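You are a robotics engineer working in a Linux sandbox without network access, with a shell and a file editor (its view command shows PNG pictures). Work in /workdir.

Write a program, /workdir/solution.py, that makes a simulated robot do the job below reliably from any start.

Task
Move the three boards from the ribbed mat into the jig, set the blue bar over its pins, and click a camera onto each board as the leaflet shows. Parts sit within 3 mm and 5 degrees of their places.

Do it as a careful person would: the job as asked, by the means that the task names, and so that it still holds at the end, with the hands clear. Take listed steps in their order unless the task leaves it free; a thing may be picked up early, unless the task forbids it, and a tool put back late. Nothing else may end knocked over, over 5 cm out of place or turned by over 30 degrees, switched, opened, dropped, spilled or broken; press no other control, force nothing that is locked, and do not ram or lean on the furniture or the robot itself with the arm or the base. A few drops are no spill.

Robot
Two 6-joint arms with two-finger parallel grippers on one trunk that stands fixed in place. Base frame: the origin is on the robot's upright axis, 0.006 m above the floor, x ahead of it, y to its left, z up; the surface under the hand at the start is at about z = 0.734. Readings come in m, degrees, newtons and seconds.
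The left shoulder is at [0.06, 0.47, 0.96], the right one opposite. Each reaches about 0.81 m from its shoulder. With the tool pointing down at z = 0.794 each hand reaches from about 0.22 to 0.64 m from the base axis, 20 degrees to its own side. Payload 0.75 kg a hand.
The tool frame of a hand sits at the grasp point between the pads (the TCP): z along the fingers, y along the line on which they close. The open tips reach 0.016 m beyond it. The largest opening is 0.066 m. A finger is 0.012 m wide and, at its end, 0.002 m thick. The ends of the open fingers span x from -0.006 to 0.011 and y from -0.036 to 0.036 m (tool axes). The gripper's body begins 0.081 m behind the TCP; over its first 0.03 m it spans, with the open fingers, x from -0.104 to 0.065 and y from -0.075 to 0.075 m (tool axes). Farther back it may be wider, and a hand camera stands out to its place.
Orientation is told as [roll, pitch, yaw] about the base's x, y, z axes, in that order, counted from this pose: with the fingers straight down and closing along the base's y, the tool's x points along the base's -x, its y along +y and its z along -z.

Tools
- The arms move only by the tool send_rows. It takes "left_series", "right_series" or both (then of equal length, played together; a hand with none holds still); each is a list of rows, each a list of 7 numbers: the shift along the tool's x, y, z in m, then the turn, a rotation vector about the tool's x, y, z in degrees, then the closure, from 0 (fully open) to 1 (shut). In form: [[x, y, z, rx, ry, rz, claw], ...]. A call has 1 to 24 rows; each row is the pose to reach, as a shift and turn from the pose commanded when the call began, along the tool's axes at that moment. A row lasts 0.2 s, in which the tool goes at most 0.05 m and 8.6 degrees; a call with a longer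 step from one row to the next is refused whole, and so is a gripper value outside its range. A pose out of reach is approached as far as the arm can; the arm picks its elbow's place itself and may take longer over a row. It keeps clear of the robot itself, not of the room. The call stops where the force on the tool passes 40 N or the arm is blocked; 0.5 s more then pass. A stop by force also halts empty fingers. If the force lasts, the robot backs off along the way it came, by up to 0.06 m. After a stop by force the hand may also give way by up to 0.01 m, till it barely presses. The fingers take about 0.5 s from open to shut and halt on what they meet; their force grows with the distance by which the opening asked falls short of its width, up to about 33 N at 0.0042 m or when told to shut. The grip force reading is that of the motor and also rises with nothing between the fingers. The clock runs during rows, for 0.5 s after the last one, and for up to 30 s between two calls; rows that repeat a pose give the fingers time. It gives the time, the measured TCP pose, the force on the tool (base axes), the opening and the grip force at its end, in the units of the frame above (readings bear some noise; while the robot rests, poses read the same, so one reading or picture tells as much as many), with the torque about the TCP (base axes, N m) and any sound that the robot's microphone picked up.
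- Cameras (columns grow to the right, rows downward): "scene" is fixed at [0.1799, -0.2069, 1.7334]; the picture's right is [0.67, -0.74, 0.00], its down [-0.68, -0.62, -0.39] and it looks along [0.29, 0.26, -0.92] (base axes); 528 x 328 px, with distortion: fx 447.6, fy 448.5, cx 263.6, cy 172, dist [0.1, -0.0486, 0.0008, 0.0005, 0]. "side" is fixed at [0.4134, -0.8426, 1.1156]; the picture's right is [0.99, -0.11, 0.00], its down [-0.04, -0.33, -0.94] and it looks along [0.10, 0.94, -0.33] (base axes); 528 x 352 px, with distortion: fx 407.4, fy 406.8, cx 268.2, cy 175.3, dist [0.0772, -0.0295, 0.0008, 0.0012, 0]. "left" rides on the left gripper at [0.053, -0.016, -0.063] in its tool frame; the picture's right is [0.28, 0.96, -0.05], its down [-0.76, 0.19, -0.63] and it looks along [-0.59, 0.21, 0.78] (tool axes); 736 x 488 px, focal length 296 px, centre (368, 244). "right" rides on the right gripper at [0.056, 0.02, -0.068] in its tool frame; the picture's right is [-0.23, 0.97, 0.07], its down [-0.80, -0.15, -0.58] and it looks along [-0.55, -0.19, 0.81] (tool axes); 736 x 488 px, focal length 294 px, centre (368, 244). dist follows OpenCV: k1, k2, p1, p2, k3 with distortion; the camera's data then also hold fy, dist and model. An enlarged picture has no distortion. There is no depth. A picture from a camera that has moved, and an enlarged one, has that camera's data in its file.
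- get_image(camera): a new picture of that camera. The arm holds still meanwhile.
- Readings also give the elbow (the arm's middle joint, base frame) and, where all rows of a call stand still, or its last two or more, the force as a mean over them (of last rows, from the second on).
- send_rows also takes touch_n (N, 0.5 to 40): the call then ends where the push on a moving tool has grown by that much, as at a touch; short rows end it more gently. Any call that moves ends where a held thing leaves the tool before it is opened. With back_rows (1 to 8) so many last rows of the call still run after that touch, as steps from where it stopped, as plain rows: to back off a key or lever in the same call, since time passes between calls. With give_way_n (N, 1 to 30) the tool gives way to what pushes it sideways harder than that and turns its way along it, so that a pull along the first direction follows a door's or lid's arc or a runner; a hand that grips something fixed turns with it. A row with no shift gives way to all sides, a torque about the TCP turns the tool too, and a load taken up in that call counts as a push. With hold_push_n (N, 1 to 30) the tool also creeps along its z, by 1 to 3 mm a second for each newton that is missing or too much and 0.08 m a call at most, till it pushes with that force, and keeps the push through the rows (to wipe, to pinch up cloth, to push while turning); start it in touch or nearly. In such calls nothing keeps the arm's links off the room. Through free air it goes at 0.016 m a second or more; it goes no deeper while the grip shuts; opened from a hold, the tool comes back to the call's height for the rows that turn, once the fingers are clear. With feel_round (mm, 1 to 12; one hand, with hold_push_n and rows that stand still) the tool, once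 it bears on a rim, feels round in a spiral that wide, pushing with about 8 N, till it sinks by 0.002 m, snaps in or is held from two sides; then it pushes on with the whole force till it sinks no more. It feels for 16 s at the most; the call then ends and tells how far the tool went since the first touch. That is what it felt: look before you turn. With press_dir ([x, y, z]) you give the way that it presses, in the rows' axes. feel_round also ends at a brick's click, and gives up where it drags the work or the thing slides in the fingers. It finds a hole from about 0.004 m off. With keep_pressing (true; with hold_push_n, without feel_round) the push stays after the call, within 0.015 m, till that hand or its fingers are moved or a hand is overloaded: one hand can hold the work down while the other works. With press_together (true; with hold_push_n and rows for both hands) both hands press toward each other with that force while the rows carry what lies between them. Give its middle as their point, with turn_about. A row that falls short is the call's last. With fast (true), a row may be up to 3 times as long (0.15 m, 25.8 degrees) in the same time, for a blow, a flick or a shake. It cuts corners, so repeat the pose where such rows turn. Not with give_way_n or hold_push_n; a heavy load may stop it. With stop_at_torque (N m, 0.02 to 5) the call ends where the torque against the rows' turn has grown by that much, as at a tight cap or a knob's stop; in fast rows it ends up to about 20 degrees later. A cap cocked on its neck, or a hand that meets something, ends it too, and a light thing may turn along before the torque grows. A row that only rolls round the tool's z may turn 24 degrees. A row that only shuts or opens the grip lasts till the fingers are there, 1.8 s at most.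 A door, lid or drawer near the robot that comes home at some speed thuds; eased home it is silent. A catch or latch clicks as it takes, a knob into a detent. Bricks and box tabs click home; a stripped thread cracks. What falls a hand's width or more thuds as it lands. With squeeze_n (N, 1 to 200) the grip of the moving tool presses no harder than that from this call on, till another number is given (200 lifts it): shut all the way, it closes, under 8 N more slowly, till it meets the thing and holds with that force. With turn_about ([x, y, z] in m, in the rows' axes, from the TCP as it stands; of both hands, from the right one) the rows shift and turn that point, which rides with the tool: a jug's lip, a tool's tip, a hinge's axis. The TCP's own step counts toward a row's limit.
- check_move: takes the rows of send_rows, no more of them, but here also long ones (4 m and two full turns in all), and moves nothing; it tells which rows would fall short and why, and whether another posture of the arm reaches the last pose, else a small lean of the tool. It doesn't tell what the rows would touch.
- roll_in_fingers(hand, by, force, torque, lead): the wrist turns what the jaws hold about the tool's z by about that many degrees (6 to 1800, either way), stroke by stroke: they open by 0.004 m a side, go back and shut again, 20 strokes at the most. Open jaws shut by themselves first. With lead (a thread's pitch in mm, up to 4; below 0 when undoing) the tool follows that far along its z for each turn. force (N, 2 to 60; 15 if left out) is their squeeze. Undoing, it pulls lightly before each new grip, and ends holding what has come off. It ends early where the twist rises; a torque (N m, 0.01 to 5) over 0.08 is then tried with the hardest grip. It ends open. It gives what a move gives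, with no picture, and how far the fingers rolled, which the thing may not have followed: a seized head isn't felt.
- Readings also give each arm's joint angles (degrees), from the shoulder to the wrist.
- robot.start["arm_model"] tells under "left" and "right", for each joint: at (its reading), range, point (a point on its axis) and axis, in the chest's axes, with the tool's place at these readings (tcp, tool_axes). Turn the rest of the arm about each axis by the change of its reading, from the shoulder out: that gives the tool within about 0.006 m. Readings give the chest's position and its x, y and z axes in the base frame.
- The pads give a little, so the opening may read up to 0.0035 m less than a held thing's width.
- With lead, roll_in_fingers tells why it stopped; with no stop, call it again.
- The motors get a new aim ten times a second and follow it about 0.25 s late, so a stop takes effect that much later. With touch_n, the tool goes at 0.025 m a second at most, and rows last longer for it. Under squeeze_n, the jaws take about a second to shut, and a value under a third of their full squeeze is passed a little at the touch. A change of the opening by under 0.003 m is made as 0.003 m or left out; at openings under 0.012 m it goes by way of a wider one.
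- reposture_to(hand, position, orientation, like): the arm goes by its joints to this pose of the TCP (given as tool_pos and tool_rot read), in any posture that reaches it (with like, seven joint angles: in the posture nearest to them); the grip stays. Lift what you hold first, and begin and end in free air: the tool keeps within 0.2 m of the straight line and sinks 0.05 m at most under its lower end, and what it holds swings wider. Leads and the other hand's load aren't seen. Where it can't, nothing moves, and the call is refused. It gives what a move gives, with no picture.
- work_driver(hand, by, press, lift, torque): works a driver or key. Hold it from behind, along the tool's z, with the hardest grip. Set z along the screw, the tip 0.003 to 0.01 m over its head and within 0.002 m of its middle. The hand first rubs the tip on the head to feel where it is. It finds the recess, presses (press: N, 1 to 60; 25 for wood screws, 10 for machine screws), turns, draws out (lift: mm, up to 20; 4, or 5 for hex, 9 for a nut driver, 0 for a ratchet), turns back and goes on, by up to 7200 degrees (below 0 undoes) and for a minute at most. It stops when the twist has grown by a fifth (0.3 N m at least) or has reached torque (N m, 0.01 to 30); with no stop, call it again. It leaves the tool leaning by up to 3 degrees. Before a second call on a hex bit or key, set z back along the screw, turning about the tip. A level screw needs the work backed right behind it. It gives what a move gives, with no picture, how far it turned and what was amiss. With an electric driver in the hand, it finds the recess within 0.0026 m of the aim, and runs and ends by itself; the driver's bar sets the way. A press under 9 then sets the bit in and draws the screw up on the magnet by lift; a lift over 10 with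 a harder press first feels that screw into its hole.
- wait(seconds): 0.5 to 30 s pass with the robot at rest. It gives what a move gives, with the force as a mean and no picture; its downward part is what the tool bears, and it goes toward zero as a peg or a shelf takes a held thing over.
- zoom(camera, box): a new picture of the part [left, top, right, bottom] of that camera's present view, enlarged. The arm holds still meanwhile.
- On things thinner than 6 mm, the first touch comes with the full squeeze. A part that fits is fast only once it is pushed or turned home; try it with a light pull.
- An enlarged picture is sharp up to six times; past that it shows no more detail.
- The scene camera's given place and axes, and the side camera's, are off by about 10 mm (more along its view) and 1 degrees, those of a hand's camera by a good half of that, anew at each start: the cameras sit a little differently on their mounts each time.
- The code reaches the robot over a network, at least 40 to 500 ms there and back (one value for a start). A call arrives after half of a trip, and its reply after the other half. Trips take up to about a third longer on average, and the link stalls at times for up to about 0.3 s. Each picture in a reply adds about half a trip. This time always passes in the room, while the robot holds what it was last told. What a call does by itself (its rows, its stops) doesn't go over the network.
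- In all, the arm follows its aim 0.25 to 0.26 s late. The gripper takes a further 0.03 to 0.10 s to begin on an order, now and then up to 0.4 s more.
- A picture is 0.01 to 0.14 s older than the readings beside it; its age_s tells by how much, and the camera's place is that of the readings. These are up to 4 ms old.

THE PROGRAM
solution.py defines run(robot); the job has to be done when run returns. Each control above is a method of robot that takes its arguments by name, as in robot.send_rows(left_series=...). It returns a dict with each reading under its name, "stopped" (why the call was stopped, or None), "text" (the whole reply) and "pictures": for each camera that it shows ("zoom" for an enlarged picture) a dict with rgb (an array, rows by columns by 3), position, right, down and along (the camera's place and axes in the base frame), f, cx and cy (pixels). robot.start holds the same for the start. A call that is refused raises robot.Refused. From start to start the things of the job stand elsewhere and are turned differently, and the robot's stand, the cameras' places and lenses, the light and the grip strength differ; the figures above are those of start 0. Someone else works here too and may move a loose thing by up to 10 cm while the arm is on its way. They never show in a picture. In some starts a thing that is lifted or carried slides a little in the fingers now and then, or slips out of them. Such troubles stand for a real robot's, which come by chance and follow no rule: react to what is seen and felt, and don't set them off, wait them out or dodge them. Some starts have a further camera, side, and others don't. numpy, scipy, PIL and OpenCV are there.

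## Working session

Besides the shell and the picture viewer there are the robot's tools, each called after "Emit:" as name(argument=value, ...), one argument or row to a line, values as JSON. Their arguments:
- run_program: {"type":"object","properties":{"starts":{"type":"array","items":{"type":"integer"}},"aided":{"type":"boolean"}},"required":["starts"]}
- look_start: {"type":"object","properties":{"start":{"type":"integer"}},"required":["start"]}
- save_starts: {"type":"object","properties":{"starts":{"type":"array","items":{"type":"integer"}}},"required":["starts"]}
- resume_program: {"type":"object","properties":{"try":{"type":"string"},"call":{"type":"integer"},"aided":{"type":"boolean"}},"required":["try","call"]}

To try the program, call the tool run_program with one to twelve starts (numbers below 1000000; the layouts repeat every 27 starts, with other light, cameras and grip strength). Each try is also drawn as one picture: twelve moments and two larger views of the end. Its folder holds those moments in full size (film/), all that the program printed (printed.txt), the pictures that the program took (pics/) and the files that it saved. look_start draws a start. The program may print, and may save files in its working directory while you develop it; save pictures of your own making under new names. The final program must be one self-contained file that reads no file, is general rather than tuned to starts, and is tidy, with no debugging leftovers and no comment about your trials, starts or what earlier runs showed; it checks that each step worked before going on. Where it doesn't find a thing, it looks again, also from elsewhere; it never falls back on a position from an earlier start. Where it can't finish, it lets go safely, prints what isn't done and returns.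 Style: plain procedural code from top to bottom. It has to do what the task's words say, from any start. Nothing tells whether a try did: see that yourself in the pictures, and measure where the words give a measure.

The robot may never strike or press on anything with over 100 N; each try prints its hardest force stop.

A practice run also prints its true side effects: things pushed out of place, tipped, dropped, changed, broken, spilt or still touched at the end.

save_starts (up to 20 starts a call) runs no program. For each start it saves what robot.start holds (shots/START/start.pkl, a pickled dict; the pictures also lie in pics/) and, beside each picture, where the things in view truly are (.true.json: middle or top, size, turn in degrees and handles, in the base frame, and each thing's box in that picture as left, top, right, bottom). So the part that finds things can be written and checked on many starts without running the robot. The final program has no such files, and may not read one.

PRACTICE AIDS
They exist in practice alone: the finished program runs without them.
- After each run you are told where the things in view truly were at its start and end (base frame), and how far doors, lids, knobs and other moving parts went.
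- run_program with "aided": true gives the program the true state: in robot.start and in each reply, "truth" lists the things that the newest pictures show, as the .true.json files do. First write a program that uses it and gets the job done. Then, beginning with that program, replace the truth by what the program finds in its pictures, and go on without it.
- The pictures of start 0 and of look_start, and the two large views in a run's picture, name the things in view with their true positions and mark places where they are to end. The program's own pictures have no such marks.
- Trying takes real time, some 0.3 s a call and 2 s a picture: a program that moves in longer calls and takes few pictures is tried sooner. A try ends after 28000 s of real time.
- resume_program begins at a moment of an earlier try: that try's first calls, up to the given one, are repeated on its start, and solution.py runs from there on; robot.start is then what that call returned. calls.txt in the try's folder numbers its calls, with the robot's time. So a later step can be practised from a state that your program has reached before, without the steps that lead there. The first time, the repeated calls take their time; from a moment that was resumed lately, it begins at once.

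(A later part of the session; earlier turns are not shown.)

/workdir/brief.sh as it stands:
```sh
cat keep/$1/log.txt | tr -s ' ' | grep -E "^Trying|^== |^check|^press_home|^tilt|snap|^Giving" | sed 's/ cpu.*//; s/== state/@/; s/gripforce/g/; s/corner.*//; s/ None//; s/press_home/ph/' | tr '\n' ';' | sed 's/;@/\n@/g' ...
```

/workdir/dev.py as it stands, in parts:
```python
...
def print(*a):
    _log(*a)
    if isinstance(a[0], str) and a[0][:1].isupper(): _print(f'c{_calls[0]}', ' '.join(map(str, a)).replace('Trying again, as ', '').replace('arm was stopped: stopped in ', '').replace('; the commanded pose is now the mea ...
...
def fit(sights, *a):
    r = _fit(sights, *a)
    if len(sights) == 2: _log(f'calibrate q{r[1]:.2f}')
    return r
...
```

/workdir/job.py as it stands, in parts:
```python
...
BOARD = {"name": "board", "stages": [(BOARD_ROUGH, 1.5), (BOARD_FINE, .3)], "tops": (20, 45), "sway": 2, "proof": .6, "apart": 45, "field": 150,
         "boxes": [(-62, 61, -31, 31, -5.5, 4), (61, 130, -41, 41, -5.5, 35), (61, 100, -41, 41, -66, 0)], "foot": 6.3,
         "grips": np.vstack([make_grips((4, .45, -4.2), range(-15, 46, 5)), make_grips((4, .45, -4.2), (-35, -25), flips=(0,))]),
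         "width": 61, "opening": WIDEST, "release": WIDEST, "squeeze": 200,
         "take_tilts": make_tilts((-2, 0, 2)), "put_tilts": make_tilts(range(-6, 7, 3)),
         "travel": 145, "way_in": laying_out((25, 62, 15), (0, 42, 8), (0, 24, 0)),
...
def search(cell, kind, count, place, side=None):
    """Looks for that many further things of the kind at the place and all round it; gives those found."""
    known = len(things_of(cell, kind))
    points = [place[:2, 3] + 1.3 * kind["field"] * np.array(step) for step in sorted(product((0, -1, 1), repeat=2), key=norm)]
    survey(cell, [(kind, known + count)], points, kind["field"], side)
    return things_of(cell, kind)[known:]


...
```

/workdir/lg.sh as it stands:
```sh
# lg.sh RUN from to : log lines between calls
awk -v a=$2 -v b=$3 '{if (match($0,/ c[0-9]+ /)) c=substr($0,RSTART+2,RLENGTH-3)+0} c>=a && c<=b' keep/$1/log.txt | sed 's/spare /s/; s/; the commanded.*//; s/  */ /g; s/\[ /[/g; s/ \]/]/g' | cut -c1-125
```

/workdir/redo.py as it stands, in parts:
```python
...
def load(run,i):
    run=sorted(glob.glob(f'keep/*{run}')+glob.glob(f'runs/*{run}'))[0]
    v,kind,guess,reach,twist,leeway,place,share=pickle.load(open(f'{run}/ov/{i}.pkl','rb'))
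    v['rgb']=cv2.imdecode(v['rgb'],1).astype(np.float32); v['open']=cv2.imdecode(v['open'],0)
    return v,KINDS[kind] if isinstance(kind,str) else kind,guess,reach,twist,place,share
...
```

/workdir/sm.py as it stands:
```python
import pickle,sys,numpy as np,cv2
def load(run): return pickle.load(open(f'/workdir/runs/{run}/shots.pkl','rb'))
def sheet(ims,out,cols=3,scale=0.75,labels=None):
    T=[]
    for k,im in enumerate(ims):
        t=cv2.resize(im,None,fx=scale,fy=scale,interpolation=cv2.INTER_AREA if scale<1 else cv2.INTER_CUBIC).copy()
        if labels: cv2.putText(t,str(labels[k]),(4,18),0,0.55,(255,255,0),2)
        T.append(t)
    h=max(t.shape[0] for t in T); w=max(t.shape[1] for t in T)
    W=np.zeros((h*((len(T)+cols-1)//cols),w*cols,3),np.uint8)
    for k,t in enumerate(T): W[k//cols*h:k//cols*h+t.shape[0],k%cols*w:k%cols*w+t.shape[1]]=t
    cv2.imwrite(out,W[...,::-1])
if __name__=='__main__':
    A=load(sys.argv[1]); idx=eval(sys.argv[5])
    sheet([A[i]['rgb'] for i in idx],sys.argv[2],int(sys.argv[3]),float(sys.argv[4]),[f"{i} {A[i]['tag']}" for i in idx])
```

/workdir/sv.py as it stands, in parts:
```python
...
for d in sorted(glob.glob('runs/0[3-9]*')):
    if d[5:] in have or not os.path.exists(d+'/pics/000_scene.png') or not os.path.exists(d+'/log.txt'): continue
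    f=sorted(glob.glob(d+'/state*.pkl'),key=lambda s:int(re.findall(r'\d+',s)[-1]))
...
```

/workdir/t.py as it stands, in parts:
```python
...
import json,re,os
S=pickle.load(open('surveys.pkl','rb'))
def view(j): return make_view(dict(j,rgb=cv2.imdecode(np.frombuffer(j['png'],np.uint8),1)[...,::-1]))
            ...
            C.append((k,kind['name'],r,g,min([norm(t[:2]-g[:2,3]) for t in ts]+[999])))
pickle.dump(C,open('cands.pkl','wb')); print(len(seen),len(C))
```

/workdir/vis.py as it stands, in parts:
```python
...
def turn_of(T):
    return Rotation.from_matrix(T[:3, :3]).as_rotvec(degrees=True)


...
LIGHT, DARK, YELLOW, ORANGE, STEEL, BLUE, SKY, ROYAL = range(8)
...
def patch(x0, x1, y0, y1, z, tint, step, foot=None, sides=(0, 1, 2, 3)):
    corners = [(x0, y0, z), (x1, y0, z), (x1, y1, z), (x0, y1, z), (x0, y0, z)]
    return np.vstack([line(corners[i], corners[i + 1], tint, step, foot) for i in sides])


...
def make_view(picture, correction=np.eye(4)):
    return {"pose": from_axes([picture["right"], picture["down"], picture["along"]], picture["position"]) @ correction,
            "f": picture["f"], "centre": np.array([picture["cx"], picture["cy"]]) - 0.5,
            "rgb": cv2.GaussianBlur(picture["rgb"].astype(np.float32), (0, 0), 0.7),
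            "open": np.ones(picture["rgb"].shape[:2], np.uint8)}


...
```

View /workdir/v/a.png

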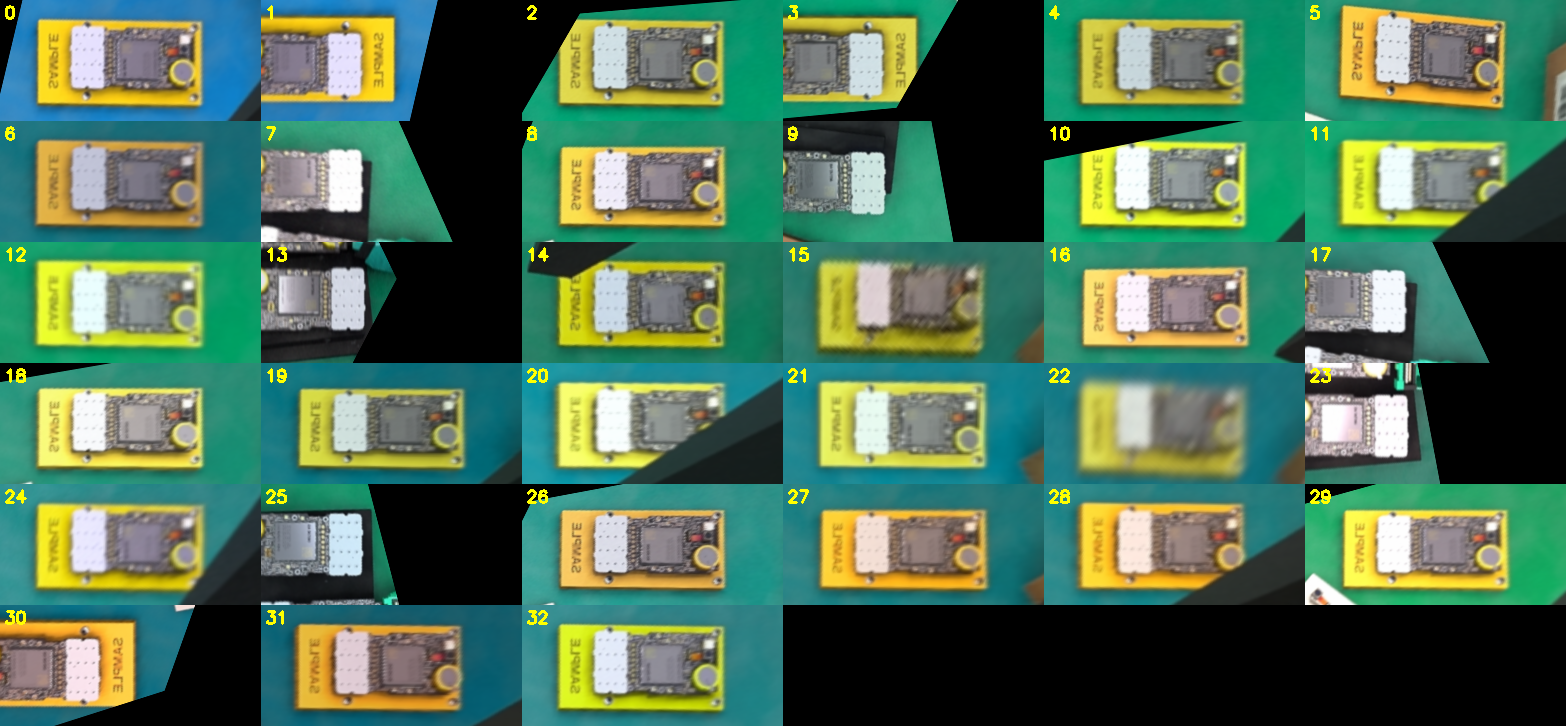

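```bash
cd /workdir && cat > t2.py <<'E'
from redo import *
S=pickle.load(open('surveys.pkl','rb')); C=pickle.load(open('cands.pkl','rb'))
np.set_printoptions(precision=2,linewidth=200)
def view(j): return make_view(dict(j,rgb=cv2.imdecode(np.frombuffer(j['png'],np.uint8),1)[...,::-1]))
V={k:view(S[k][2]) for k in {c[0] for c in C}}
def loose(v,kind,g):
    shape,grain=kind['stages'][0]
    return fit([(v,shape)],g,grain*np.array([6,4,3,2,1.4,1]),(40,40,30,3*kind['sway'],6,15))
CARD=patch(-94,70,-42,42,-5,YELLOW,3)
A=[];B=[];D=[]
for k,n,r,g,d in C:
    v=V[k]
    if n=='board':
        p,q=loose(v,BOARD,g)
        if q>.66:
            c,s=fit([(v,CARD)],p,(8,6,4,3,2)); (A if d>50 else B).append(s)
            if s>.8: D.append([*(inv(p)@c)[:3,3],*turn_of(inv(p)@c)])
print(np.array(A)); print(np.sort(B)[-10:]); print(np.median(D,0))
# boards seen in other situations
R=[]
for run in glob.glob('keep/06*')+glob.glob('keep/058*'):
    for l in open(run+'/log.txt'):
        w=l.split()
        if l.startswith('  #') and w[2]=='board' and w[4] in('r32','r16','r7.5') and float(w[5][1:])>.6:
            v,kind,guess,reach,twist,place,share=load(run[5:],w[0][1:]); R.append(fit([(v,CARD)],place,(8,6,4,3,2))[1])
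print(len(R),np.sort(R)[-10:])
E
time python t2.py
```

```text
[1.   0.59 1.   0.62 1.   1.   1.   0.03 1.   0.01 1.   0.82 1.   0.23 0.89 1.   1.   0.04 0.98 1.   0.74 1.   1.   0.33 0.97 0.27 1.   1.   0.87 1.   0.58 1.   1.  ]
[0.36 0.36 0.37 0.37 0.37 0.38 0.39 0.46 0.49 0.52]
[-0.8   3.94  2.54  0.28 -0.34  0.85]
264 [0.44 0.45 0.48 0.48 0.51 0.55 1.   1.   1.   1.  ]
real	0m11.447s
user	0m11.030s
sys	0m0.460s
```

```bash
cd /workdir && sh brief.sh 065_start78 | tail -22 | cut -c1-700
```

```text
@ 21 board
@ 61 set_in;tilt [-3. 0. 0.] g 32.9 ;ph board [-1.1 -0.3 2.1] [-3.8 -0.2 -0.7];check board [-0.5 -0.3 0.1] [-0.2 -0.1 0.1]
@ 98 board
@ 140 set_in;tilt [0. 0. 0.] g 33.2 ;ph board [-0.8 -0.9 -0. ] [ 0.1 -0. -0. ];check board [-0.4 -0.3 0.3] [-0.2 -0.1 0.1]
@ 175 board
@ 228 set_in;tilt [0. 0. 0.] g 33.1 ;ph board [-0.8 -0.8 0.2] [-0.1 -0.2 0. ];check board [-0.7 -0.6 0.2] [-0.1 -0.2 0. ]
@ 259 bar
@ 274 set_in;tilt [0. 0. 0.] g 33.0 ;ph bar [-0.4 0.7 8.5] [1.2 1. 0.1];ph bar [ 1.2 -0. -0.5] [ 1.4 1.2 -0. ];check bar [ 0.1 -0. -1.3] [-0.1 0.8 0. ]
@ 317 camera
@ 357 click_on;tilt [-12. -8. 0.] g 33.3 ;check camera [-0.5 0.6 1.3] [0.1 0. 5. ];Trying again, as the camera is not seen on its seat
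@ 435 click_on;tilt [-12. -4. 0.] g 33.0 ;check camera [-0.1 2.2 1.2] [-0. 0.8 16.9];Trying again, as the camera is not seen on its seat
@ 516 click_on;tilt [-12. -8. 0.] g 32.4 ;check camera [2.5 2.5 0.3] [ 0.1 -0.2 -2.8];Trying again, as the camera is not seen on its seat
@ 602 click_on;tilt [-10. -8. 0.] g 33.3 ;check camera [ 0.2 -0.6 1.3] [ 0.1 -0.2 -8.5];Trying again, as the camera is not seen on its seat
@ 647 click_on;tilt [-12. -0. 0.] g 33.1 ;check camera [ 0. -0.5 1.3] [ 0.3 0. -7.6];Trying again, as the camera is not seen on its seat; !! 694 ['heard: snap'];Trying again, as the camera is not in the fingers;
```

```bash
cd /workdir && sh brief.sh 065_start57 | tail -9 | cut -c1-500; sh lg.sh 065_start78 680 696
```

```text
@ 211 bar
@ 229 set_in;tilt [0. 0. 0.] g 33.2 ;ph bar [ 0.4 0.8 -0.9] [0.9 1.3 0.1];check bar [-0.6 -0. -1.9] [-0.2 1.1 0. ]
@ 269 camera
@ 307 click_on;tilt [-1.6 -4. -1.5] g 33.3 ;ph camera [0.3 0.2 2.3] [-1.3 -4.5 -1.5];check camera [-0.3 0.3 1.5] [-0. -0. 0.4]
@ 347 tamp; !! 362 ['heard: snap'];check camera [0. 0.8 0.3] [-0. -0.1 6.2];Trying again, as the camera is not seen on its seat;check board [-0.1 0.1 -0. ] [-0.2 0.1 0.1]
@ 372 camera
@ 387 click_on;tilt [ 1.6 -4. 1.5] g 32.8 ;ph camera [0.1 0.2 1.7] [ 2.3 -4.1 2.1]; !! 411 ['heard: snap'];check camera [-2. 1.8 0.2] [-0.5 -0.3 2.5];Trying again, as the camera is not seen on its seat;check board [-0.4 -0.4 0.1] [-0.1 0.2 -0.2]
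@ 424 camera
@ 436 click_on;tilt [0. 0. 0.] g 32.4 ;ph camera [0.7 0.2 2.3] [-0.1 -0.4 -0. ]; !! 455 ['heard: snap'];check camera [0. 0. 0.3] [-0.1 0.1 -0.3];check board [0. 0.1 0.3] [-0.2 -0.1 0.1];
 #224 c681 camera approach r32 q1.00 d[-15.5 23.5 5.5] [0.3 1.6 -6.2]
 #225 c683 camera approach r8 q1.00 d[0.8 -0.9 -1.1] [1. 0.8 0.4]
 #226 c685 camera approach r4 q1.00 d[-0.5 -0.8 -0.] [0.3 0.4 0.1]
 nudge c686 [1.7 0.3 -5.4] miss [-2.2 -1.1 -2.5] s[2.7] F[-0.5, 0.9, 0.3] w13.2
 nudge c687 [2.2 1.1 0.] miss [-1.5 -2.2 -3.5] s[2.6] F[1.4, 1.9, 0.3] w13.2
 nudge c689 [1.5 2.2 6.] miss [-0.7 -0.2 0.5] s[3.9] F[3.0, 3.9, -1.5] w13.2
 #227 c690 camera approach r2 q1.00 d[-0.3 -1.7 0.1] [0.4 0.4 -6.1]
 nudge c692 [0.5 -1.7 -9.4] miss [-0.6 -1. 0.1] s[2.2] F[-4.9, -4.7, 6.0] w13.2
 #228 c693 camera grasp r3 q0.99 d[0.5 0.3 -0.7] [-0.3 -0.2 0.]
 !! 694 ['heard: snap'] None
Trying again, as the camera is not in the fingers
```

```bash
cd /workdir && for r in keep/052* keep/058* keep/065*; do awk -v r=$(basename $r) '/^== state/{m=$4} /^tilt/&&m=="click_on"{t=$0; sub(/gripforce.*corner/,"",t); ph=0} /^press_home/{ph=1} /^check camera/{print r, m, ph?"P":"-", t, $0}' $r/log.txt; done | sed 's/check camera//; s/tilt//; s/  */ /g; s/\[ /[/g; s/ \]/]/g; s/_start/ /' | grep -v ' P ' 
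```

```text
052 42 click_on - [14. -8. 0.] [0.5 0.1 1.8] [-0.4 0.1 1.6] [0. -0.5 6.1]
052 51 click_on - [-12. -8. 0.] [-1. -0.1 0.3] [-0.4 -0.5 0.9] [-0.3 0.1 -2.]
052 51 tamp - [-12. -8. 0.] [-1. -0.1 0.3] [-0. -0.4 -0.] [-0.1 0.1 -1.7]
065 78 click_on - [-12. -8. 0.] [-1.4 -0. -0.6] [-0.5 0.6 1.3] [0.1 0. 5.]
065 78 click_on - [-12. -4. 0.] [0.3 0. 2.3] [-0.1 2.2 1.2] [-0. 0.8 16.9]
065 78 click_on - [-12. -8. 0.] [-1.8 0. 0.] [2.5 2.5 0.3] [0.1 -0.2 -2.8]
065 78 click_on - [-10. -8. 0.] [-1.9 -0. -0.1] [0.2 -0.6 1.3] [0.1 -0.2 -8.5]
065 78 click_on - [-12. -0. 0.] [-0.9 0. 2.] [0. -0.5 1.3] [0.3 0. -7.6]
```

```bash
cd /workdir && sh lg.sh 065_start57 322 334 | grep -v '^ #'; echo ...; sh lg.sh 065_start57 355 366| grep -v '^ #'; echo ...;  sh lg.sh 065_start57 402 418| grep -v '^ #'; echo ...; sh lg.sh 065_start57 449 460| grep -v '^ #'
```

```text
 nudge c322 [-0.1 0.3 -7.3] miss [0.4 -0.3 2.8] s[9.1] F[-4.5, 4.4, 3.8] w7.2
 press c323 2 moved [-0. 0.3 -0.1] F[-1.0, 1.3, 5.0] q[76.5 33.6] w7.2
press_home camera [0.3 0.2 2.3] [-1.3 -4.5 -1.5]
 press c326 8 moved [-0.1 0.5 -0.3] F[1.9, -1.1, 8.8] q[76.4 33.9] w7.2
 press c327 13 moved [-0.1 0.2 -0.2] F[3.9, -2.6, 14.5] q[76.6 33.6] w7.2
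 press c328 18 moved [-0.4 0.4 -0.1] F[4.0, -2.7, 17.5] q[76.6 33.4] w7.2
click_on camera [-0.4 1.1 9.3] [0.7 -3.3 -2.]
 nudge c334 [0.3 -1. -2.3] miss [-1. -0.1 -2.6] s[9.4] F[-3.1, 2.7, 1.3] w7.2
...
 nudge c355 [-0.7 0.5 -7.] miss [0.4 0.9 -0.4] s[21.4] F[-2.4, 2.5, 1.0] w13.0
 nudge c358 [-1. 1.3 -4.7] miss [0.3 -0.5 0.6] s[20.7] F[-2.4, 2.8, 1.3] w0.0
 nudge c359 [-0.3 0.5 -7.1] miss [0.3 -0.5 1.7] s[19.5] F[-1.3, 0.8, 3.1] w0.0
 press c360 5 moved [0. 0.6 -0.7] F[1.5, -2.4, 5.3] q[71.4 43.1] w0.0
 press c361 10 moved [-0.3 1.6 -0.4] F[3.2, -3.3, 10.8] q[71.3 43.3] w0.0
 !! 362 ['heard: snap'] None
 press c362 15 moved [-0.2 0.6 -0.6] F[7.3, -5.8, 13.6] q[71.3 43.3] w0.0
...
 nudge c402 [-1.3 0.4 -0.3] miss [-0.2 0.5 -0.2] s[11.7] F[4.7, 3.9, -2.1] w7.0
hover camera [-0.1 0.3 6.6] [2.3 -4.3 1.5]
 nudge c406 [0.1 -0.3 -7.2] miss [0.3 0.7 2.5] s[10.9] F[-1.7, -3.2, 3.7] w7.0
 press c407 2 moved [-0.4 -0.4 -0.8] F[-1.2, -0.1, 7.1] q[75.5 37.4] w7.0
press_home camera [0.1 0.2 1.7] [2.3 -4.1 2.1]
 press c410 8 moved [0. -0.2 -0.7] F[3.4, 3.6, 10.9] q[75.6 37.4] w7.2
 !! 411 ['heard: snap'] None
 press c411 13 moved [-1. -0.8 -1.3] F[4.5, 4.0, 12.7] q[75.6 37.9] w7.2
 !! 413 ['heard: pop'] None
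 out c415 moved [-9. -1.1 -4.2] w11.1
 out c416 moved [-0.5 0.1 29.1] w11.1
...
hover camera [0.2 0.4 6.7] [0. -0.1 0.1]
 nudge c451 [-0.2 -0.4 -7.2] miss [0.7 0.6 2.2] s[26.4] F[-0.3, -1.3, 1.2] w7.2
 press c452 2 moved [0.1 -0.1 -0.4] F[1.7, 1.4, 6.6] q[67.8 44.8] w7.2
press_home camera [0.7 0.2 2.3] [-0.1 -0.4 -0.]
 !! 455 ['heard: snap'] None
 press c455 8 moved [-0.7 -0.8 -1.1] F[3.7, 1.2, 8.1] q[67.9 44.8] w7.2
 out c458 moved [-9.8 0.4 -2.2] w10.2
 out c459 moved [0.1 1. 29.9] w10.2
```

```bash
cd /workdir && cat > presses.py <<'E'
import glob,re,sys,numpy as np
np.set_printoptions(suppress=True,precision=1,linewidth=200)
def nums(l): return [np.array(x.replace(',',' ').split(),float) for x in re.findall(r'\[([-0-9., e]+)\]',l)]
for r in sorted(sum([glob.glob(f'keep/{a}*') for a in sys.argv[1:]],[])):
    pre=None;P=[];sn=False
    for l in open(r+'/log.txt'):
        if l.startswith('press_home camera'): pre=nums(l);P=[];sn=False;m='hold'
        if l.startswith('    press ') and pre: P.append((float(l.split()[2]),*nums(l),float(l.split(' w')[-1])))
        if 'heard: snap' in l: sn=True
        if l.startswith('check camera'):
            c=nums(l)
            if pre:
                print(r[5:8],r.split('start')[1].rjust(2),m,'S' if sn else '-','N',P[-1][0] if P else 0,'pre',np.r_[pre[0][:2],pre[1]],'post',np.r_[c[0][:2],c[1][2]],'mv',sum(p[1] for p in P) if P else '','F',P[-1][2] if P else '')
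            pre=None if sn else c;P=[];sn=False;m='tamp'
E
python presses.py 052 058 065 | sed 's/  */ /g; s/\[ /[/g; s/ \]/]/g'
```

```text
052 29 hold S N 8.0 pre [0.4 0.6 2.4 -0.4 0.3] post [0.1 -0. -0.] mv [-0.4 -0.7 -1.4] F [-1. 0. 10.8]
052 29 hold S N 8.0 pre [-0.2 0.4 -0.4 1. -0.] post [0.2 0.6 0.6] mv [-0.7 -0.5 -0.9] F [0.3 0.4 10.8]
052 29 hold - N 0 pre [0.2 -0. -0.1 0.2 0.1] post [0.2 -0.2 -0.2] mv F 
052 30 hold S N 8.0 pre [0.7 -0.2 -2.3 -5.1 -1.5] post [-0. -0.2 -1.8] mv [-0.9 0.9 -1.6] F [-0.1 0.3 9.5]
052 35 hold S N 8.0 pre [-0.2 0. 0.2 0.7 0.] post [0. -0.1 -0.4] mv [0.3 -0.3 -0.8] F [0.4 0.2 8.]
052 35 hold S N 8.0 pre [0.3 0.4 0.3 0.4 0.1] post [0.1 -0. 0.2] mv [-0.3 -0.6 -1.7] F [4.5 3.2 7.2]
052 35 hold S N 8.0 pre [-0.1 0.7 0.3 0.4 0.1] post [-0.1 0. -0.1] mv [-0.1 -0.3 -1.2] F [7. 2.4 8.6]
052 42 hold - N 18.0 pre [0.1 0.3 0.7 -0.9 -0.1] post [-0. 0.7 4.] mv [-1.4 1.7 -1.1] F [3.4 -2.8 16.7]
052 42 hold - N 18.0 pre [-0.3 0.1 -1.1 1.3 0.1] post [-0.4 -0.2 -0.3] mv [-1.3 1. -1.8] F [10.1 -8.4 16.1]
052 42 tamp S N 10.0 pre [-0.4 -0.2 -0.3 0.4 -0.3] post [-0.1 0.1 1.4] mv [-0.9 1. -1.5] F [2.9 -3. 10.7]
052 42 hold - N 18.0 pre [-0.6 0.2 14.7 2.4 2.7] post [-0.2 0.6 2.1] mv [-1. -1.4 -0.2] F [3. 3.9 19.2]
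052 42 tamp S N 10.0 pre [-0.2 0.6 -0.2 0.8 2.1] post [0. 0.2 2.5] mv [-0.2 -4.4 -1.4] F [2.3 2.6 11.8]
052 42 hold S N 8.0 pre [0.7 0.1 1.4 0.5 0.3] post [0.1 -0.2 -0.] mv [-0.6 -0.4 -1.5] F [6. 5. 10.5]
052 51 tamp S N 10.0 pre [-0.4 -0.5 -0.3 0.1 -2.] post [-0. -0.4 -1.7] mv [-0.7 7.2 -6.6] F [-1.5 0.3 14.3]
052 51 hold S N 8.0 pre [0.7 0.7 0.5 -0.4 0.4] post [5.2 -0.7 -0.2] mv [-0.7 -0.3 -1.2] F [0.9 2.2 10.1]
052 51 hold - N 0 pre [0.1 0.2 0.2 -0.1 0.1] post [2.5 2.7 -0.2] mv F 
052 53 hold S N 13.0 pre [0.5 0. -0.1 -1. -0.2] post [0.1 0.2 0.1] mv [-0.7 0.8 -1.4] F [2.9 -3.1 12.4]
052 53 hold - N 18.0 pre [-0. 0.9 5.7 -5. 1.8] post [0.1 -0.2 -5.3] mv [-0.7 -1.3 -0.3] F [4.5 3.8 16.8]
052 53 hold - N 18.0 pre [-0.5 0.3 5. 0.3 1.7] post [-0.1 0.4 1.] mv [-3.9 -2. -2.3] F [9.7 9.6 14.5]
052 53 tamp S N 10.0 pre [-0.1 0.4 -0.1 -0. 1.] post [-0.2 0.3 2.5] mv [0.4 -6.2 -5.2] F [-0.1 -0.5 10.1]
052 53 hold S N 8.0 pre [0.6 -0.1 0.2 -4.4 -0.1] post [-0. 0.2 -0.5] mv [-0.5 -0.6 -1.] F [0.2 -1.6 9.6]
058 16 hold S N 8.0 pre [0.2 0.3 5. -0.9 2.] post [-0.2 -0.3 1.8] mv [-0.5 -0.8 -1.] F [3.2 4.5 8.2]
058 16 hold - N 18.0 pre [1.1 -0.2 0.4 0.1 -0.] post [0.1 -0. 4.6] mv [-0.6 -0.6 -1.5] F [3.1 2.8 17.9]
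058 16 hold S N 13.0 pre [0.5 0.3 1.5 0.9 0.1] post [0.3 -0.1 0.2] mv [-0.7 -0.5 -1.9] F [0.6 0.5 14.9]
058 16 hold S N 13.0 pre [0.3 0.1 -0.2 0.8 0.1] post [-0.2 0.2 0.4] mv [-0.9 -0.5 -1.6] F [3.9 3.1 13.5]
058 17 hold S N 8.0 pre [0.4 0. -1.7 -5. -1.4] post [-0.1 -0.2 -1.6] mv [-0.4 0.9 -0.6] F [3.4 -0.7 10.8]
058 17 hold S N 13.0 pre [0.5 0.6 -0.1 1.3 0.2] post [0.1 0. 0.1] mv [-0.9 -0.5 -3.2] F [3.4 1.9 12.1]
058 17 hold - N 18.0 pre [0.7 0.5 0.3 0.3 -0.2] post [-0.4 0.2 3.1] mv [-2.7 -1.1 -4.7] F [3.4 3.5 17.7]
058 17 tamp S N 15.0 pre [-0.4 0.2 -0.2 0.1 3.1] post [-0. -0.4 -4.4] mv [-1.7 -1.6 -2.1] F [3.2 3.4 14.8]
058 18 hold S N 13.0 pre [-0.2 0.1 -0.5 0.6 0.2] post [0. 0. 0.1] mv [0. -0.4 -1.3] F [3.3 4. 12.6]
058 18 hold S N 8.0 pre [-0.2 -0.3 0.1 -0.4 0.3] post [-0.7 -0. 0.3] mv [-1. -0.5 -1.2] F [0.6 0.1 9.4]
058 18 hold S N 13.0 pre [0.5 0.3 -0.3 -4. -0.2] post [-0.2 -0.1 -0.5] mv [-0.7 -0.5 -2.3] F [2.6 0.1 15.1]
058 22 hold S N 8.0 pre [0.7 -0.2 1.8 -0.5 0.5] post [-0. 0. 0.4] mv [-0.4 -0.1 -1.] F [5. 3.8 12.]
058 22 hold S N 8.0 pre [0.8 0.4 0.5 -0.5 0.5] post [-0.2 -0. 0.4] mv [-0.5 -0.2 -0.9] F [0.9 1.2 10.2]
058 22 hold - N 0 pre [0.3 -0.5 0.1 -0. -0.4] post [0.2 -0.3 -0.4] mv F 
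058 30 hold S N 8.0 pre [-0.2 0.1 -3.3 -6.6 0.1] post [-0.1 -0.2 -0.3] mv [-0.4 0.4 -1.5] F [4.6 -3.4 8.2]
058 30 hold S N 8.0 pre [0.5 0.6 2.8 -4.4 1.6] post [-0.2 -0.2 1.] mv [-1.1 -0.5 -1.5] F [1.5 0. 9.8]
058 30 hold S N 13.0 pre [-0.4 -0.1 -0. 0.2 0.1] post [0. -0. 0.4] mv [-0.9 -0.6 -1.3] F [3.5 3. 11.1]
058 40 hold - N 0 pre [-1.6 -0.1 1.7 -0.2 -0.2] post [-0.3 -0.6 -1.3] mv F 
058 40 hold S N 8.0 pre [1.1 0.8 4.4 -9.6 1.4] post [-0. 0.5 2.7] mv [-0.7 -0.3 -2.6] F [-1.3 -1. 8.9]
058 40 hold S N 13.0 pre [-0.3 -0.7 0.1 -0.1 0.1] post [-0. 0.1 0.3] mv [-0.9 -0.6 -1.] F [10.2 7.5 9.6]
058 9 hold S N 8.0 pre [0.4 0.6 3.4 0.6 1.5] post [-0. 0.1 1.2] mv [-0.9 -0.6 -1.1] F [2.4 1.6 8.]
058 9 hold S N 8.0 pre [0.7 0.4 0.3 0.3 0.1] post [-0.4 -0.2 -0.2] mv [-0.4 -0.5 -1.1] F [1. 1.1 10.1]
058 9 hold - N 18.0 pre [0.1 -0.8 0.1 2.4 -0.4] post [0.3 0.4 0.9] mv [-0.1 0.1 -1.3] F [6.9 4. 17.9]
058 9 tamp S N 15.0 pre [0.3 0.4 -0.1 0.2 0.9] post [0.2 0. 0.7] mv [-0.6 -0.7 -2.] F [3.9 2.2 14.4]
065 25 hold S N 8.0 pre [-0.1 0.1 -0.2 -4. -0.1] post [-0.4 -0.5 -0.8] mv [-0.3 -0.7 -1.3] F [-1.6 -0.6 8.5]
065 25 hold S N 8.0 pre [0.3 0.7 0.4 -0.1 -0.1] post [0. -0.1 -0.1] mv [-0.4 -0.8 -1.] F [1.4 0.2 9.6]
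065 25 hold S N 13.0 pre [-0.2 -0.2 -0.3 0. 0.] post [0.1 -0.1 0.1] mv [-1.1 -0.6 -1.2] F [3.1 1.2 12.1]
065 55 hold S N 8.0 pre [0.6 0.2 -3.5 -4.8 -1.4] post [0. -0. -1.7] mv [-0.1 0.4 -0.9] F [1.1 -2.6 9.]
065 55 hold S N 8.0 pre [0.1 -0.2 0.5 -0.7 0.3] post [-0. -0.1 0.] mv [-0.7 0.4 -0.8] F [5.8 6.1 9.3]
065 55 hold S N 8.0 pre [0.5 0.4 0.1 0.4 -0.1] post [-0. 0.1 0.1] mv [-1. -1.2 -1.1] F [-1.6 0. 9.3]
065 57 hold - N 18.0 pre [0.3 0.2 -1.3 -4.5 -1.5] post [-0.3 0.3 0.4] mv [-0.6 1.1 -0.6] F [4. -2.7 17.5]
065 57 tamp S N 15.0 pre [-0.3 0.3 -0. -0. 0.4] post [0. 0.8 6.2] mv [-0.5 2.8 -1.7] F [7.3 -5.8 13.6]
065 57 hold S N 13.0 pre [0.1 0.2 2.3 -4.1 2.1] post [-2. 1.8 2.5] mv [-1. -1. -2.] F [4.5 4. 12.7]
065 57 hold S N 8.0 pre [0.7 0.2 -0.1 -0.4 -0.] post [0. 0. -0.3] mv [-0.7 -0.8 -1.1] F [3.7 1.2 8.1]
065 59 hold - N 18.0 pre [0.3 0.1 -0.1 -0.2 0.1] post [0.2 -0.1 0.1] mv [-1.2 1.1 -1.3] F [-0.3 -0.6 18.8]
065 59 tamp S N 10.0 pre [0.2 -0.1 -0.4 0.3 0.1] post [-0.1 -0. 0.3] mv [-0.1 -0.2 -1.6] F [5.9 -2.4 9.4]
065 59 hold - N 18.0 pre [-0.2 0.2 -4. -5.8 -1.3] post [0.1 0.4 3.2] mv [-0.3 0.7 -1.5] F [4.9 -3.8 17.5]
065 59 hold S N 13.0 pre [-0.1 1.4 5.5 3.3 1.8] post [-0. 0.3 1.7] mv [-0.3 -1.6 -1.1] F [3.6 3.1 13.9]
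065 59 hold S N 8.0 pre [-0.2 0.2 1.9 -5.1 -0.4] post [-0. -0.1 0.] mv [-0.8 -0.6 -1.8] F [3. 2.8 11.3]
065 67 hold S N 8.0 pre [-0. 0.4 0.8 -0.2 -0.1] post [-0.1 -0. -0.4] mv [-0.9 0.5 -1.1] F [5.7 -3.2 6.7]
065 67 hold S N 13.0 pre [-0.4 0.5 5. 4.1 1.8] post [-0.1 0.3 3.2] mv [-0.5 -0.2 -1.] F [1. 1.5 14.7]
065 67 hold S N 8.0 pre [0.2 0.3 0.4 0.1 -0.3] post [0. -0.1 -0.4] mv [-0.6 -1. -1.3] F [1.2 0.8 8.4]
065 78 tamp - N 0 pre [-0.5 0.6 0.1 0. 5.] post [-0.1 2.2 16.9] mv F 
065 78 tamp - N 0 pre [-0.1 2.2 -0. 0.8 16.9] post [2.5 2.5 -2.8] mv F 
065 78 tamp - N 0 pre [2.5 2.5 0.1 -0.2 -2.8] post [0.2 -0.6 -8.5] mv F 
065 78 tamp - N 0 pre [0.2 -0.6 0.1 -0.2 -8.5] post [0. -0.5 -7.6] mv F 
065 80 hold S N 8.0 pre [0.4 0.3 0. -4.6 0.] post [0. 0.2 -0.] mv [-0.4 0.3 -1.4] F [6.1 -5.1 10.]
065 80 hold S N 8.0 pre [0.5 0.6 2.9 -4. 1.9] post [0. 0.1 1.4] mv [-0.3 -1.1 -0.5] F [3.3 3.4 8.]
065 80 hold S N 8.0 pre [0.7 0.5 0.5 -3.3 0.3] post [0.1 -0.1 -0.6] mv [-0.4 -0.6 -1.1] F [0.2 -0.9 9.2]
```

```bash
cd /workdir && grep -l "pop" keep/*/log.txt | xargs grep -n "pop" | cut -c1-100; cat > presses2.py <<'E'
import glob,re,sys,numpy as np
np.set_printoptions(suppress=True,precision=1,linewidth=200)
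def nums(l): return [np.array(x.replace(',',' ').split(),float) for x in re.findall(r'\[([-0-9., e]+)\]',l)]
R=[]
for r in sorted(sum([glob.glob(f'keep/{a}*') for a in sys.argv[1:]],[])):
    pre=None;P=[];sn=False
    for l in open(r+'/log.txt'):
        if l.startswith('plan camera'): pl=re.search(r'(left|right) lean (\S+) (\w)',l).groups()
        if l.startswith('tilt'): co=nums(l)[1]
        if l.startswith('press_home camera'): pre=nums(l);P=[];sn=False
        if l.startswith('    press ') and pre: P.append((float(l.split()[2]),*nums(l),float(l.split(' w')[-1])))
        if 'heard: snap' in l: sn=True
        if l.startswith('check camera'):
            if pre and P: R.append((co[2],f"{'S' if sn else '-'}{P[-1][0]:.0f} {r.split('start')[1]} {pl[0][0]}{pl[1]}{pl[2]} c{co[0]},{co[2]} z{pre[0][2]} y{pre[0][1]} r{pre[1][0]} p{pre[1][1]}"))
            pre=None
print(' | '.join(r[1] for r in sorted(R)))
E
python presses2.py 052 058 065
```

```text
keep/063_start19/log.txt:106:    !! 360 ['heard: pop'] None
keep/065_start57/log.txt:336:    !! 413 ['heard: pop'] None
-18 57 l35f c-1.2,-1.5 z2.3 y0.2 r-1.3 p-4.5 | -18 53 r45f c-0.4,-1.0 z2.1 y0.9 r5.7 p-5.0 | S8 55 l35f c-2.4,-0.7 z2.2 y0.2 r-3.5 p-4.8 | -18 42 l35f c-2.0,-0.6 z1.4 y0.3 r0.7 p-0.9 | S8 17 l40f c-0.7,-0.6 z1.6 y0.0 r-1.7 p-5.0 | S8 67 r30f c-2.4,-0.6 z1.8 y0.3 r0.4 p0.1 | -18 9 r20f c-2.9,-0.5 z1.7 y-0.8 r0.1 p2.4 | S8 80 r45f c-0.7,-0.5 z1.5 y0.6 r2.9 p-4.0 | S8 53 r25f c-1.5,-0.2 z1.7 y-0.1 r0.2 p-4.4 | S8 25 r20f c-1.9,-0.1 z0.6 y0.1 r-0.2 p-4.0 | S8 30 l35f c-1.2,-0.1 z1.9 y-0.2 r-2.3 p-5.1 | -18 16 r20f c-3.4,-0.0 z1.3 y-0.2 r0.4 p0.1 | S13 18 r0n c6.4,0.0 z1.6 y0.3 r-0.3 p-4.0 | S13 30 r25f c-2.2,-0.0 z1.7 y-0.1 r-0.0 p0.2 | S8 16 r45f c-0.7,0.0 z1.7 y0.3 r5.0 p-0.9 | S8 55 r35f c-1.3,-0.0 z2.5 y-0.2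 r0.5 p-0.7 | -18 59 l25f c-2.8,0.1 z0.5 y0.1 r-0.1 p-0.2 | S8 80 r25f c-2.7,0.1 z1.2 y0.5 r0.5 p-3.3 | S8 9 r40f c-1.1,0.1 z1.3 y0.6 r3.4 p0.6 | S8 22 r30f c-2.2,0.2 z1.5 y-0.2 r1.8 p-0.5 | S8 25 r25f c-1.6,0.2 z0.8 y0.7 r0.4 p-0.1 | S8 30 r35f c-1.7,0.2 z1.8 y0.6 r2.8 p-4.4 | S13 16 r15f c-4.0,0.3 z1.0 y0.1 r-0.2 p0.8 | S13 59 r53f c-1.1,0.4 z0.8 y1.4 r5.5 p3.3 | S8 51 r40f c-0.5,0.4 z1.5 y0.7 r0.5 p-0.4 | -18 42 l35f c-2.4,0.5 z1.2 y0.1 r-1.1 p1.3 | S8 35 r20f c-3.8,0.5 z1.3 y0.4 r0.3 p0.4 | S8 55 r25f c-2.1,0.5 z1.9 y0.4 r0.1 p0.4 | S8 67 l30f c-2.2,0.5 z1.4 y0.4 r0.8 p-0.2 | S8 80 l25f c-2.1,0.5 z1.7 y0.3 r0.0 p-4.6 | S8 9 r15f c-3.5,0.5 z1.3 y0.4 r0.3 p0.3 | S8 22 r15f c-3.5,0.6 z1.3 y0.4 r0.5 p-0.5 | S13 53 l30f c-2.0,0.7 z1.5 y0.0 r-0.1 p-1.0 | S13 67 r57f c0.2,0.7 z1.0 y0.5 r5.0 p4.1 | S8 57 r25f c-2.5,0.7 z2.3 y0.2 r-0.1 p-0.4 | -18 59 l35f c-1.0,0.8 z1.0 y0.2 r-4.0 p-5.8 | S13 25 r20f c-3.1,0.8 z0.3 y-0.2 r-0.3 p0.0 | S13 40 r20f c-2.9,0.8 z1.2 y-0.7 r0.1 p-0.1 | S8 29 r10f c-3.3,0.8 z-0.4 y0.4 r-0.4 p1.0 | S8 40 r45f c-0.2,0.8 z3.1 y0.8 r4.4 p-9.6 | S8 59 r15f c-1.6,0.8 z0.6 y0.2 r1.9 p-5.1 | S8 18 r5n c-3.7,1.0 z0.6 y-0.3 r0.1 p-0.4 | S8 29 r40f c-0.9,1.0 z1.2 y0.6 r2.4 p-0.4 | S8 30 l35f c0.0,1.0 z2.7 y0.1 r-3.3 p-6.6 | -18 53 r40f c-0.5,1.1 z1.5 y0.3 r5.0 p0.3 | S13 57 r40f c-0.2,1.2 z1.7 y0.2 r2.3 p-4.1 | S8 35 r25f c-2.5,1.2 z0.9 y0.0 r0.2 p0.7 | S8 35 r25f c-2.4,1.3 z1.1 y0.7 r0.3 p0.4 | -18 42 r45f c-1.9,1.8 z1.9 y0.2 r14.7 p2.4 | S13 16 r25f c-2.5,2.2 z1.5 y0.3 r1.5 p0.9 | -18 17 r25f c-3.1,2.3 z1.6 y0.5 r0.3 p0.3 | S13 18 r30f c-1.1,2.5 z1.1 y0.1 r-0.5 p0.6 | S8 42 r25f c-1.5,2.8 z1.6 y0.1 r1.4 p0.5 | S13 17 r30f c-1.1,3.2 z1.5 y0.6 r-0.1 p1.3
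```

```bash
cd /workdir && sed -n 96,116p keep/063_start19/log.txt | cut -c1-140; sed -n '408,418p' runs/065_start57/calls.txt | cut -c1-250; grep -h "heard" keep/*/log.txt | sed 's/.*\[//; s/\].*//' | sort | uniq -c
```

```text
    nudge c352 [ 0.9 -1.1  2.6] miss [ 0.4 -0.5  0.8] spare [9.9] F[3.4, -4.1, -1.6] w7.0
  #47 c353 camera check_hold r(5, 1.2) q0.86 d[ 0.   0.1 -0. ] [-0.2  0.  -0.4]
  #48 c354 jig hover r2 q0.78 d[ 0.1  0.7 -0. ] [0. 0. 0.]
hover camera [ 0.4 -0.7  7.8] [-1.4 -0.1 -1.8]
    nudge c356 [-0.4  0.7 -8.3] miss [-0.  -0.5  2.1] spare [8.8] F[-1.3, 4.3, 3.3] w7.0
    !! 357 ['heard: snap'] None
    press c357 2 moved [-0.2  0.8 -0.7] F[2.1, -1.9, 3.5] q[76.6 34.5] w7.0
  #49 c358 camera check_hold r(5, 1.2) q0.84 d[-0.   0.1  0. ] [ 0.1 -0.  -0.4]
  #50 c359 jig press_home r3 q0.75 d[0.1 0.8 0.1] [-0.1 -0.3 -0. ]
press_home camera [-0.2  0.   0.9] [-1.1 -0.  -1.4]
    !! 360 ['heard: pop'] None
    out c365 moved [-9.3  1.4 -2.2] w10.9
    out c366 moved [ 0.1  1.  29.6] w11.3
  #51 c368 camera on_seat r16 q1.00 d[-0.5 -1.6  1.5] [0.  0.1 0.5]
  #52 c369 jig on_seat r16 q0.78 d[-0.5 -2.1  0.2] [0.  0.3 0.1]
check camera [0.1 0.4 1.3] [ 0.  -0.2  0.4]
  #53 c371 board on_seat r16 q0.87 d[ 0.1  0.1 -0.1] [ 0.  -0.   0.1]
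  #54 c372 jig on_seat r16 q0.79 d[ 0.2 -0.3 -0.2] [ 0.1  0.  -0.1]
check board [-0.3  0.4 -0.1] [-0.1 -0.   0.2]
== state 372 camera cpu 61
plan camera [ 560.3 -269.   746.3] cost 10.8 right lean -10 normal ('spot', [370.0, -50.0, 736.0], 15)
408 819.1 s zoom
409 819.3 s zoom
410 822.0 s send_rows
411 824.0 s send_rows
412 827.9 s send_rows
413 829.2 s send_rows
414 830.5 s send_rows
415 832.2 s send_rows
416 834.7 s send_rows
417 836.3 s send_rows
418 836.4 s zoom
      2 'heard: pop'
    100 'heard: snap'
      3 'heard: thud'
      1 The camera was heard to snap in, so it stays; its seat could not be checked.
```

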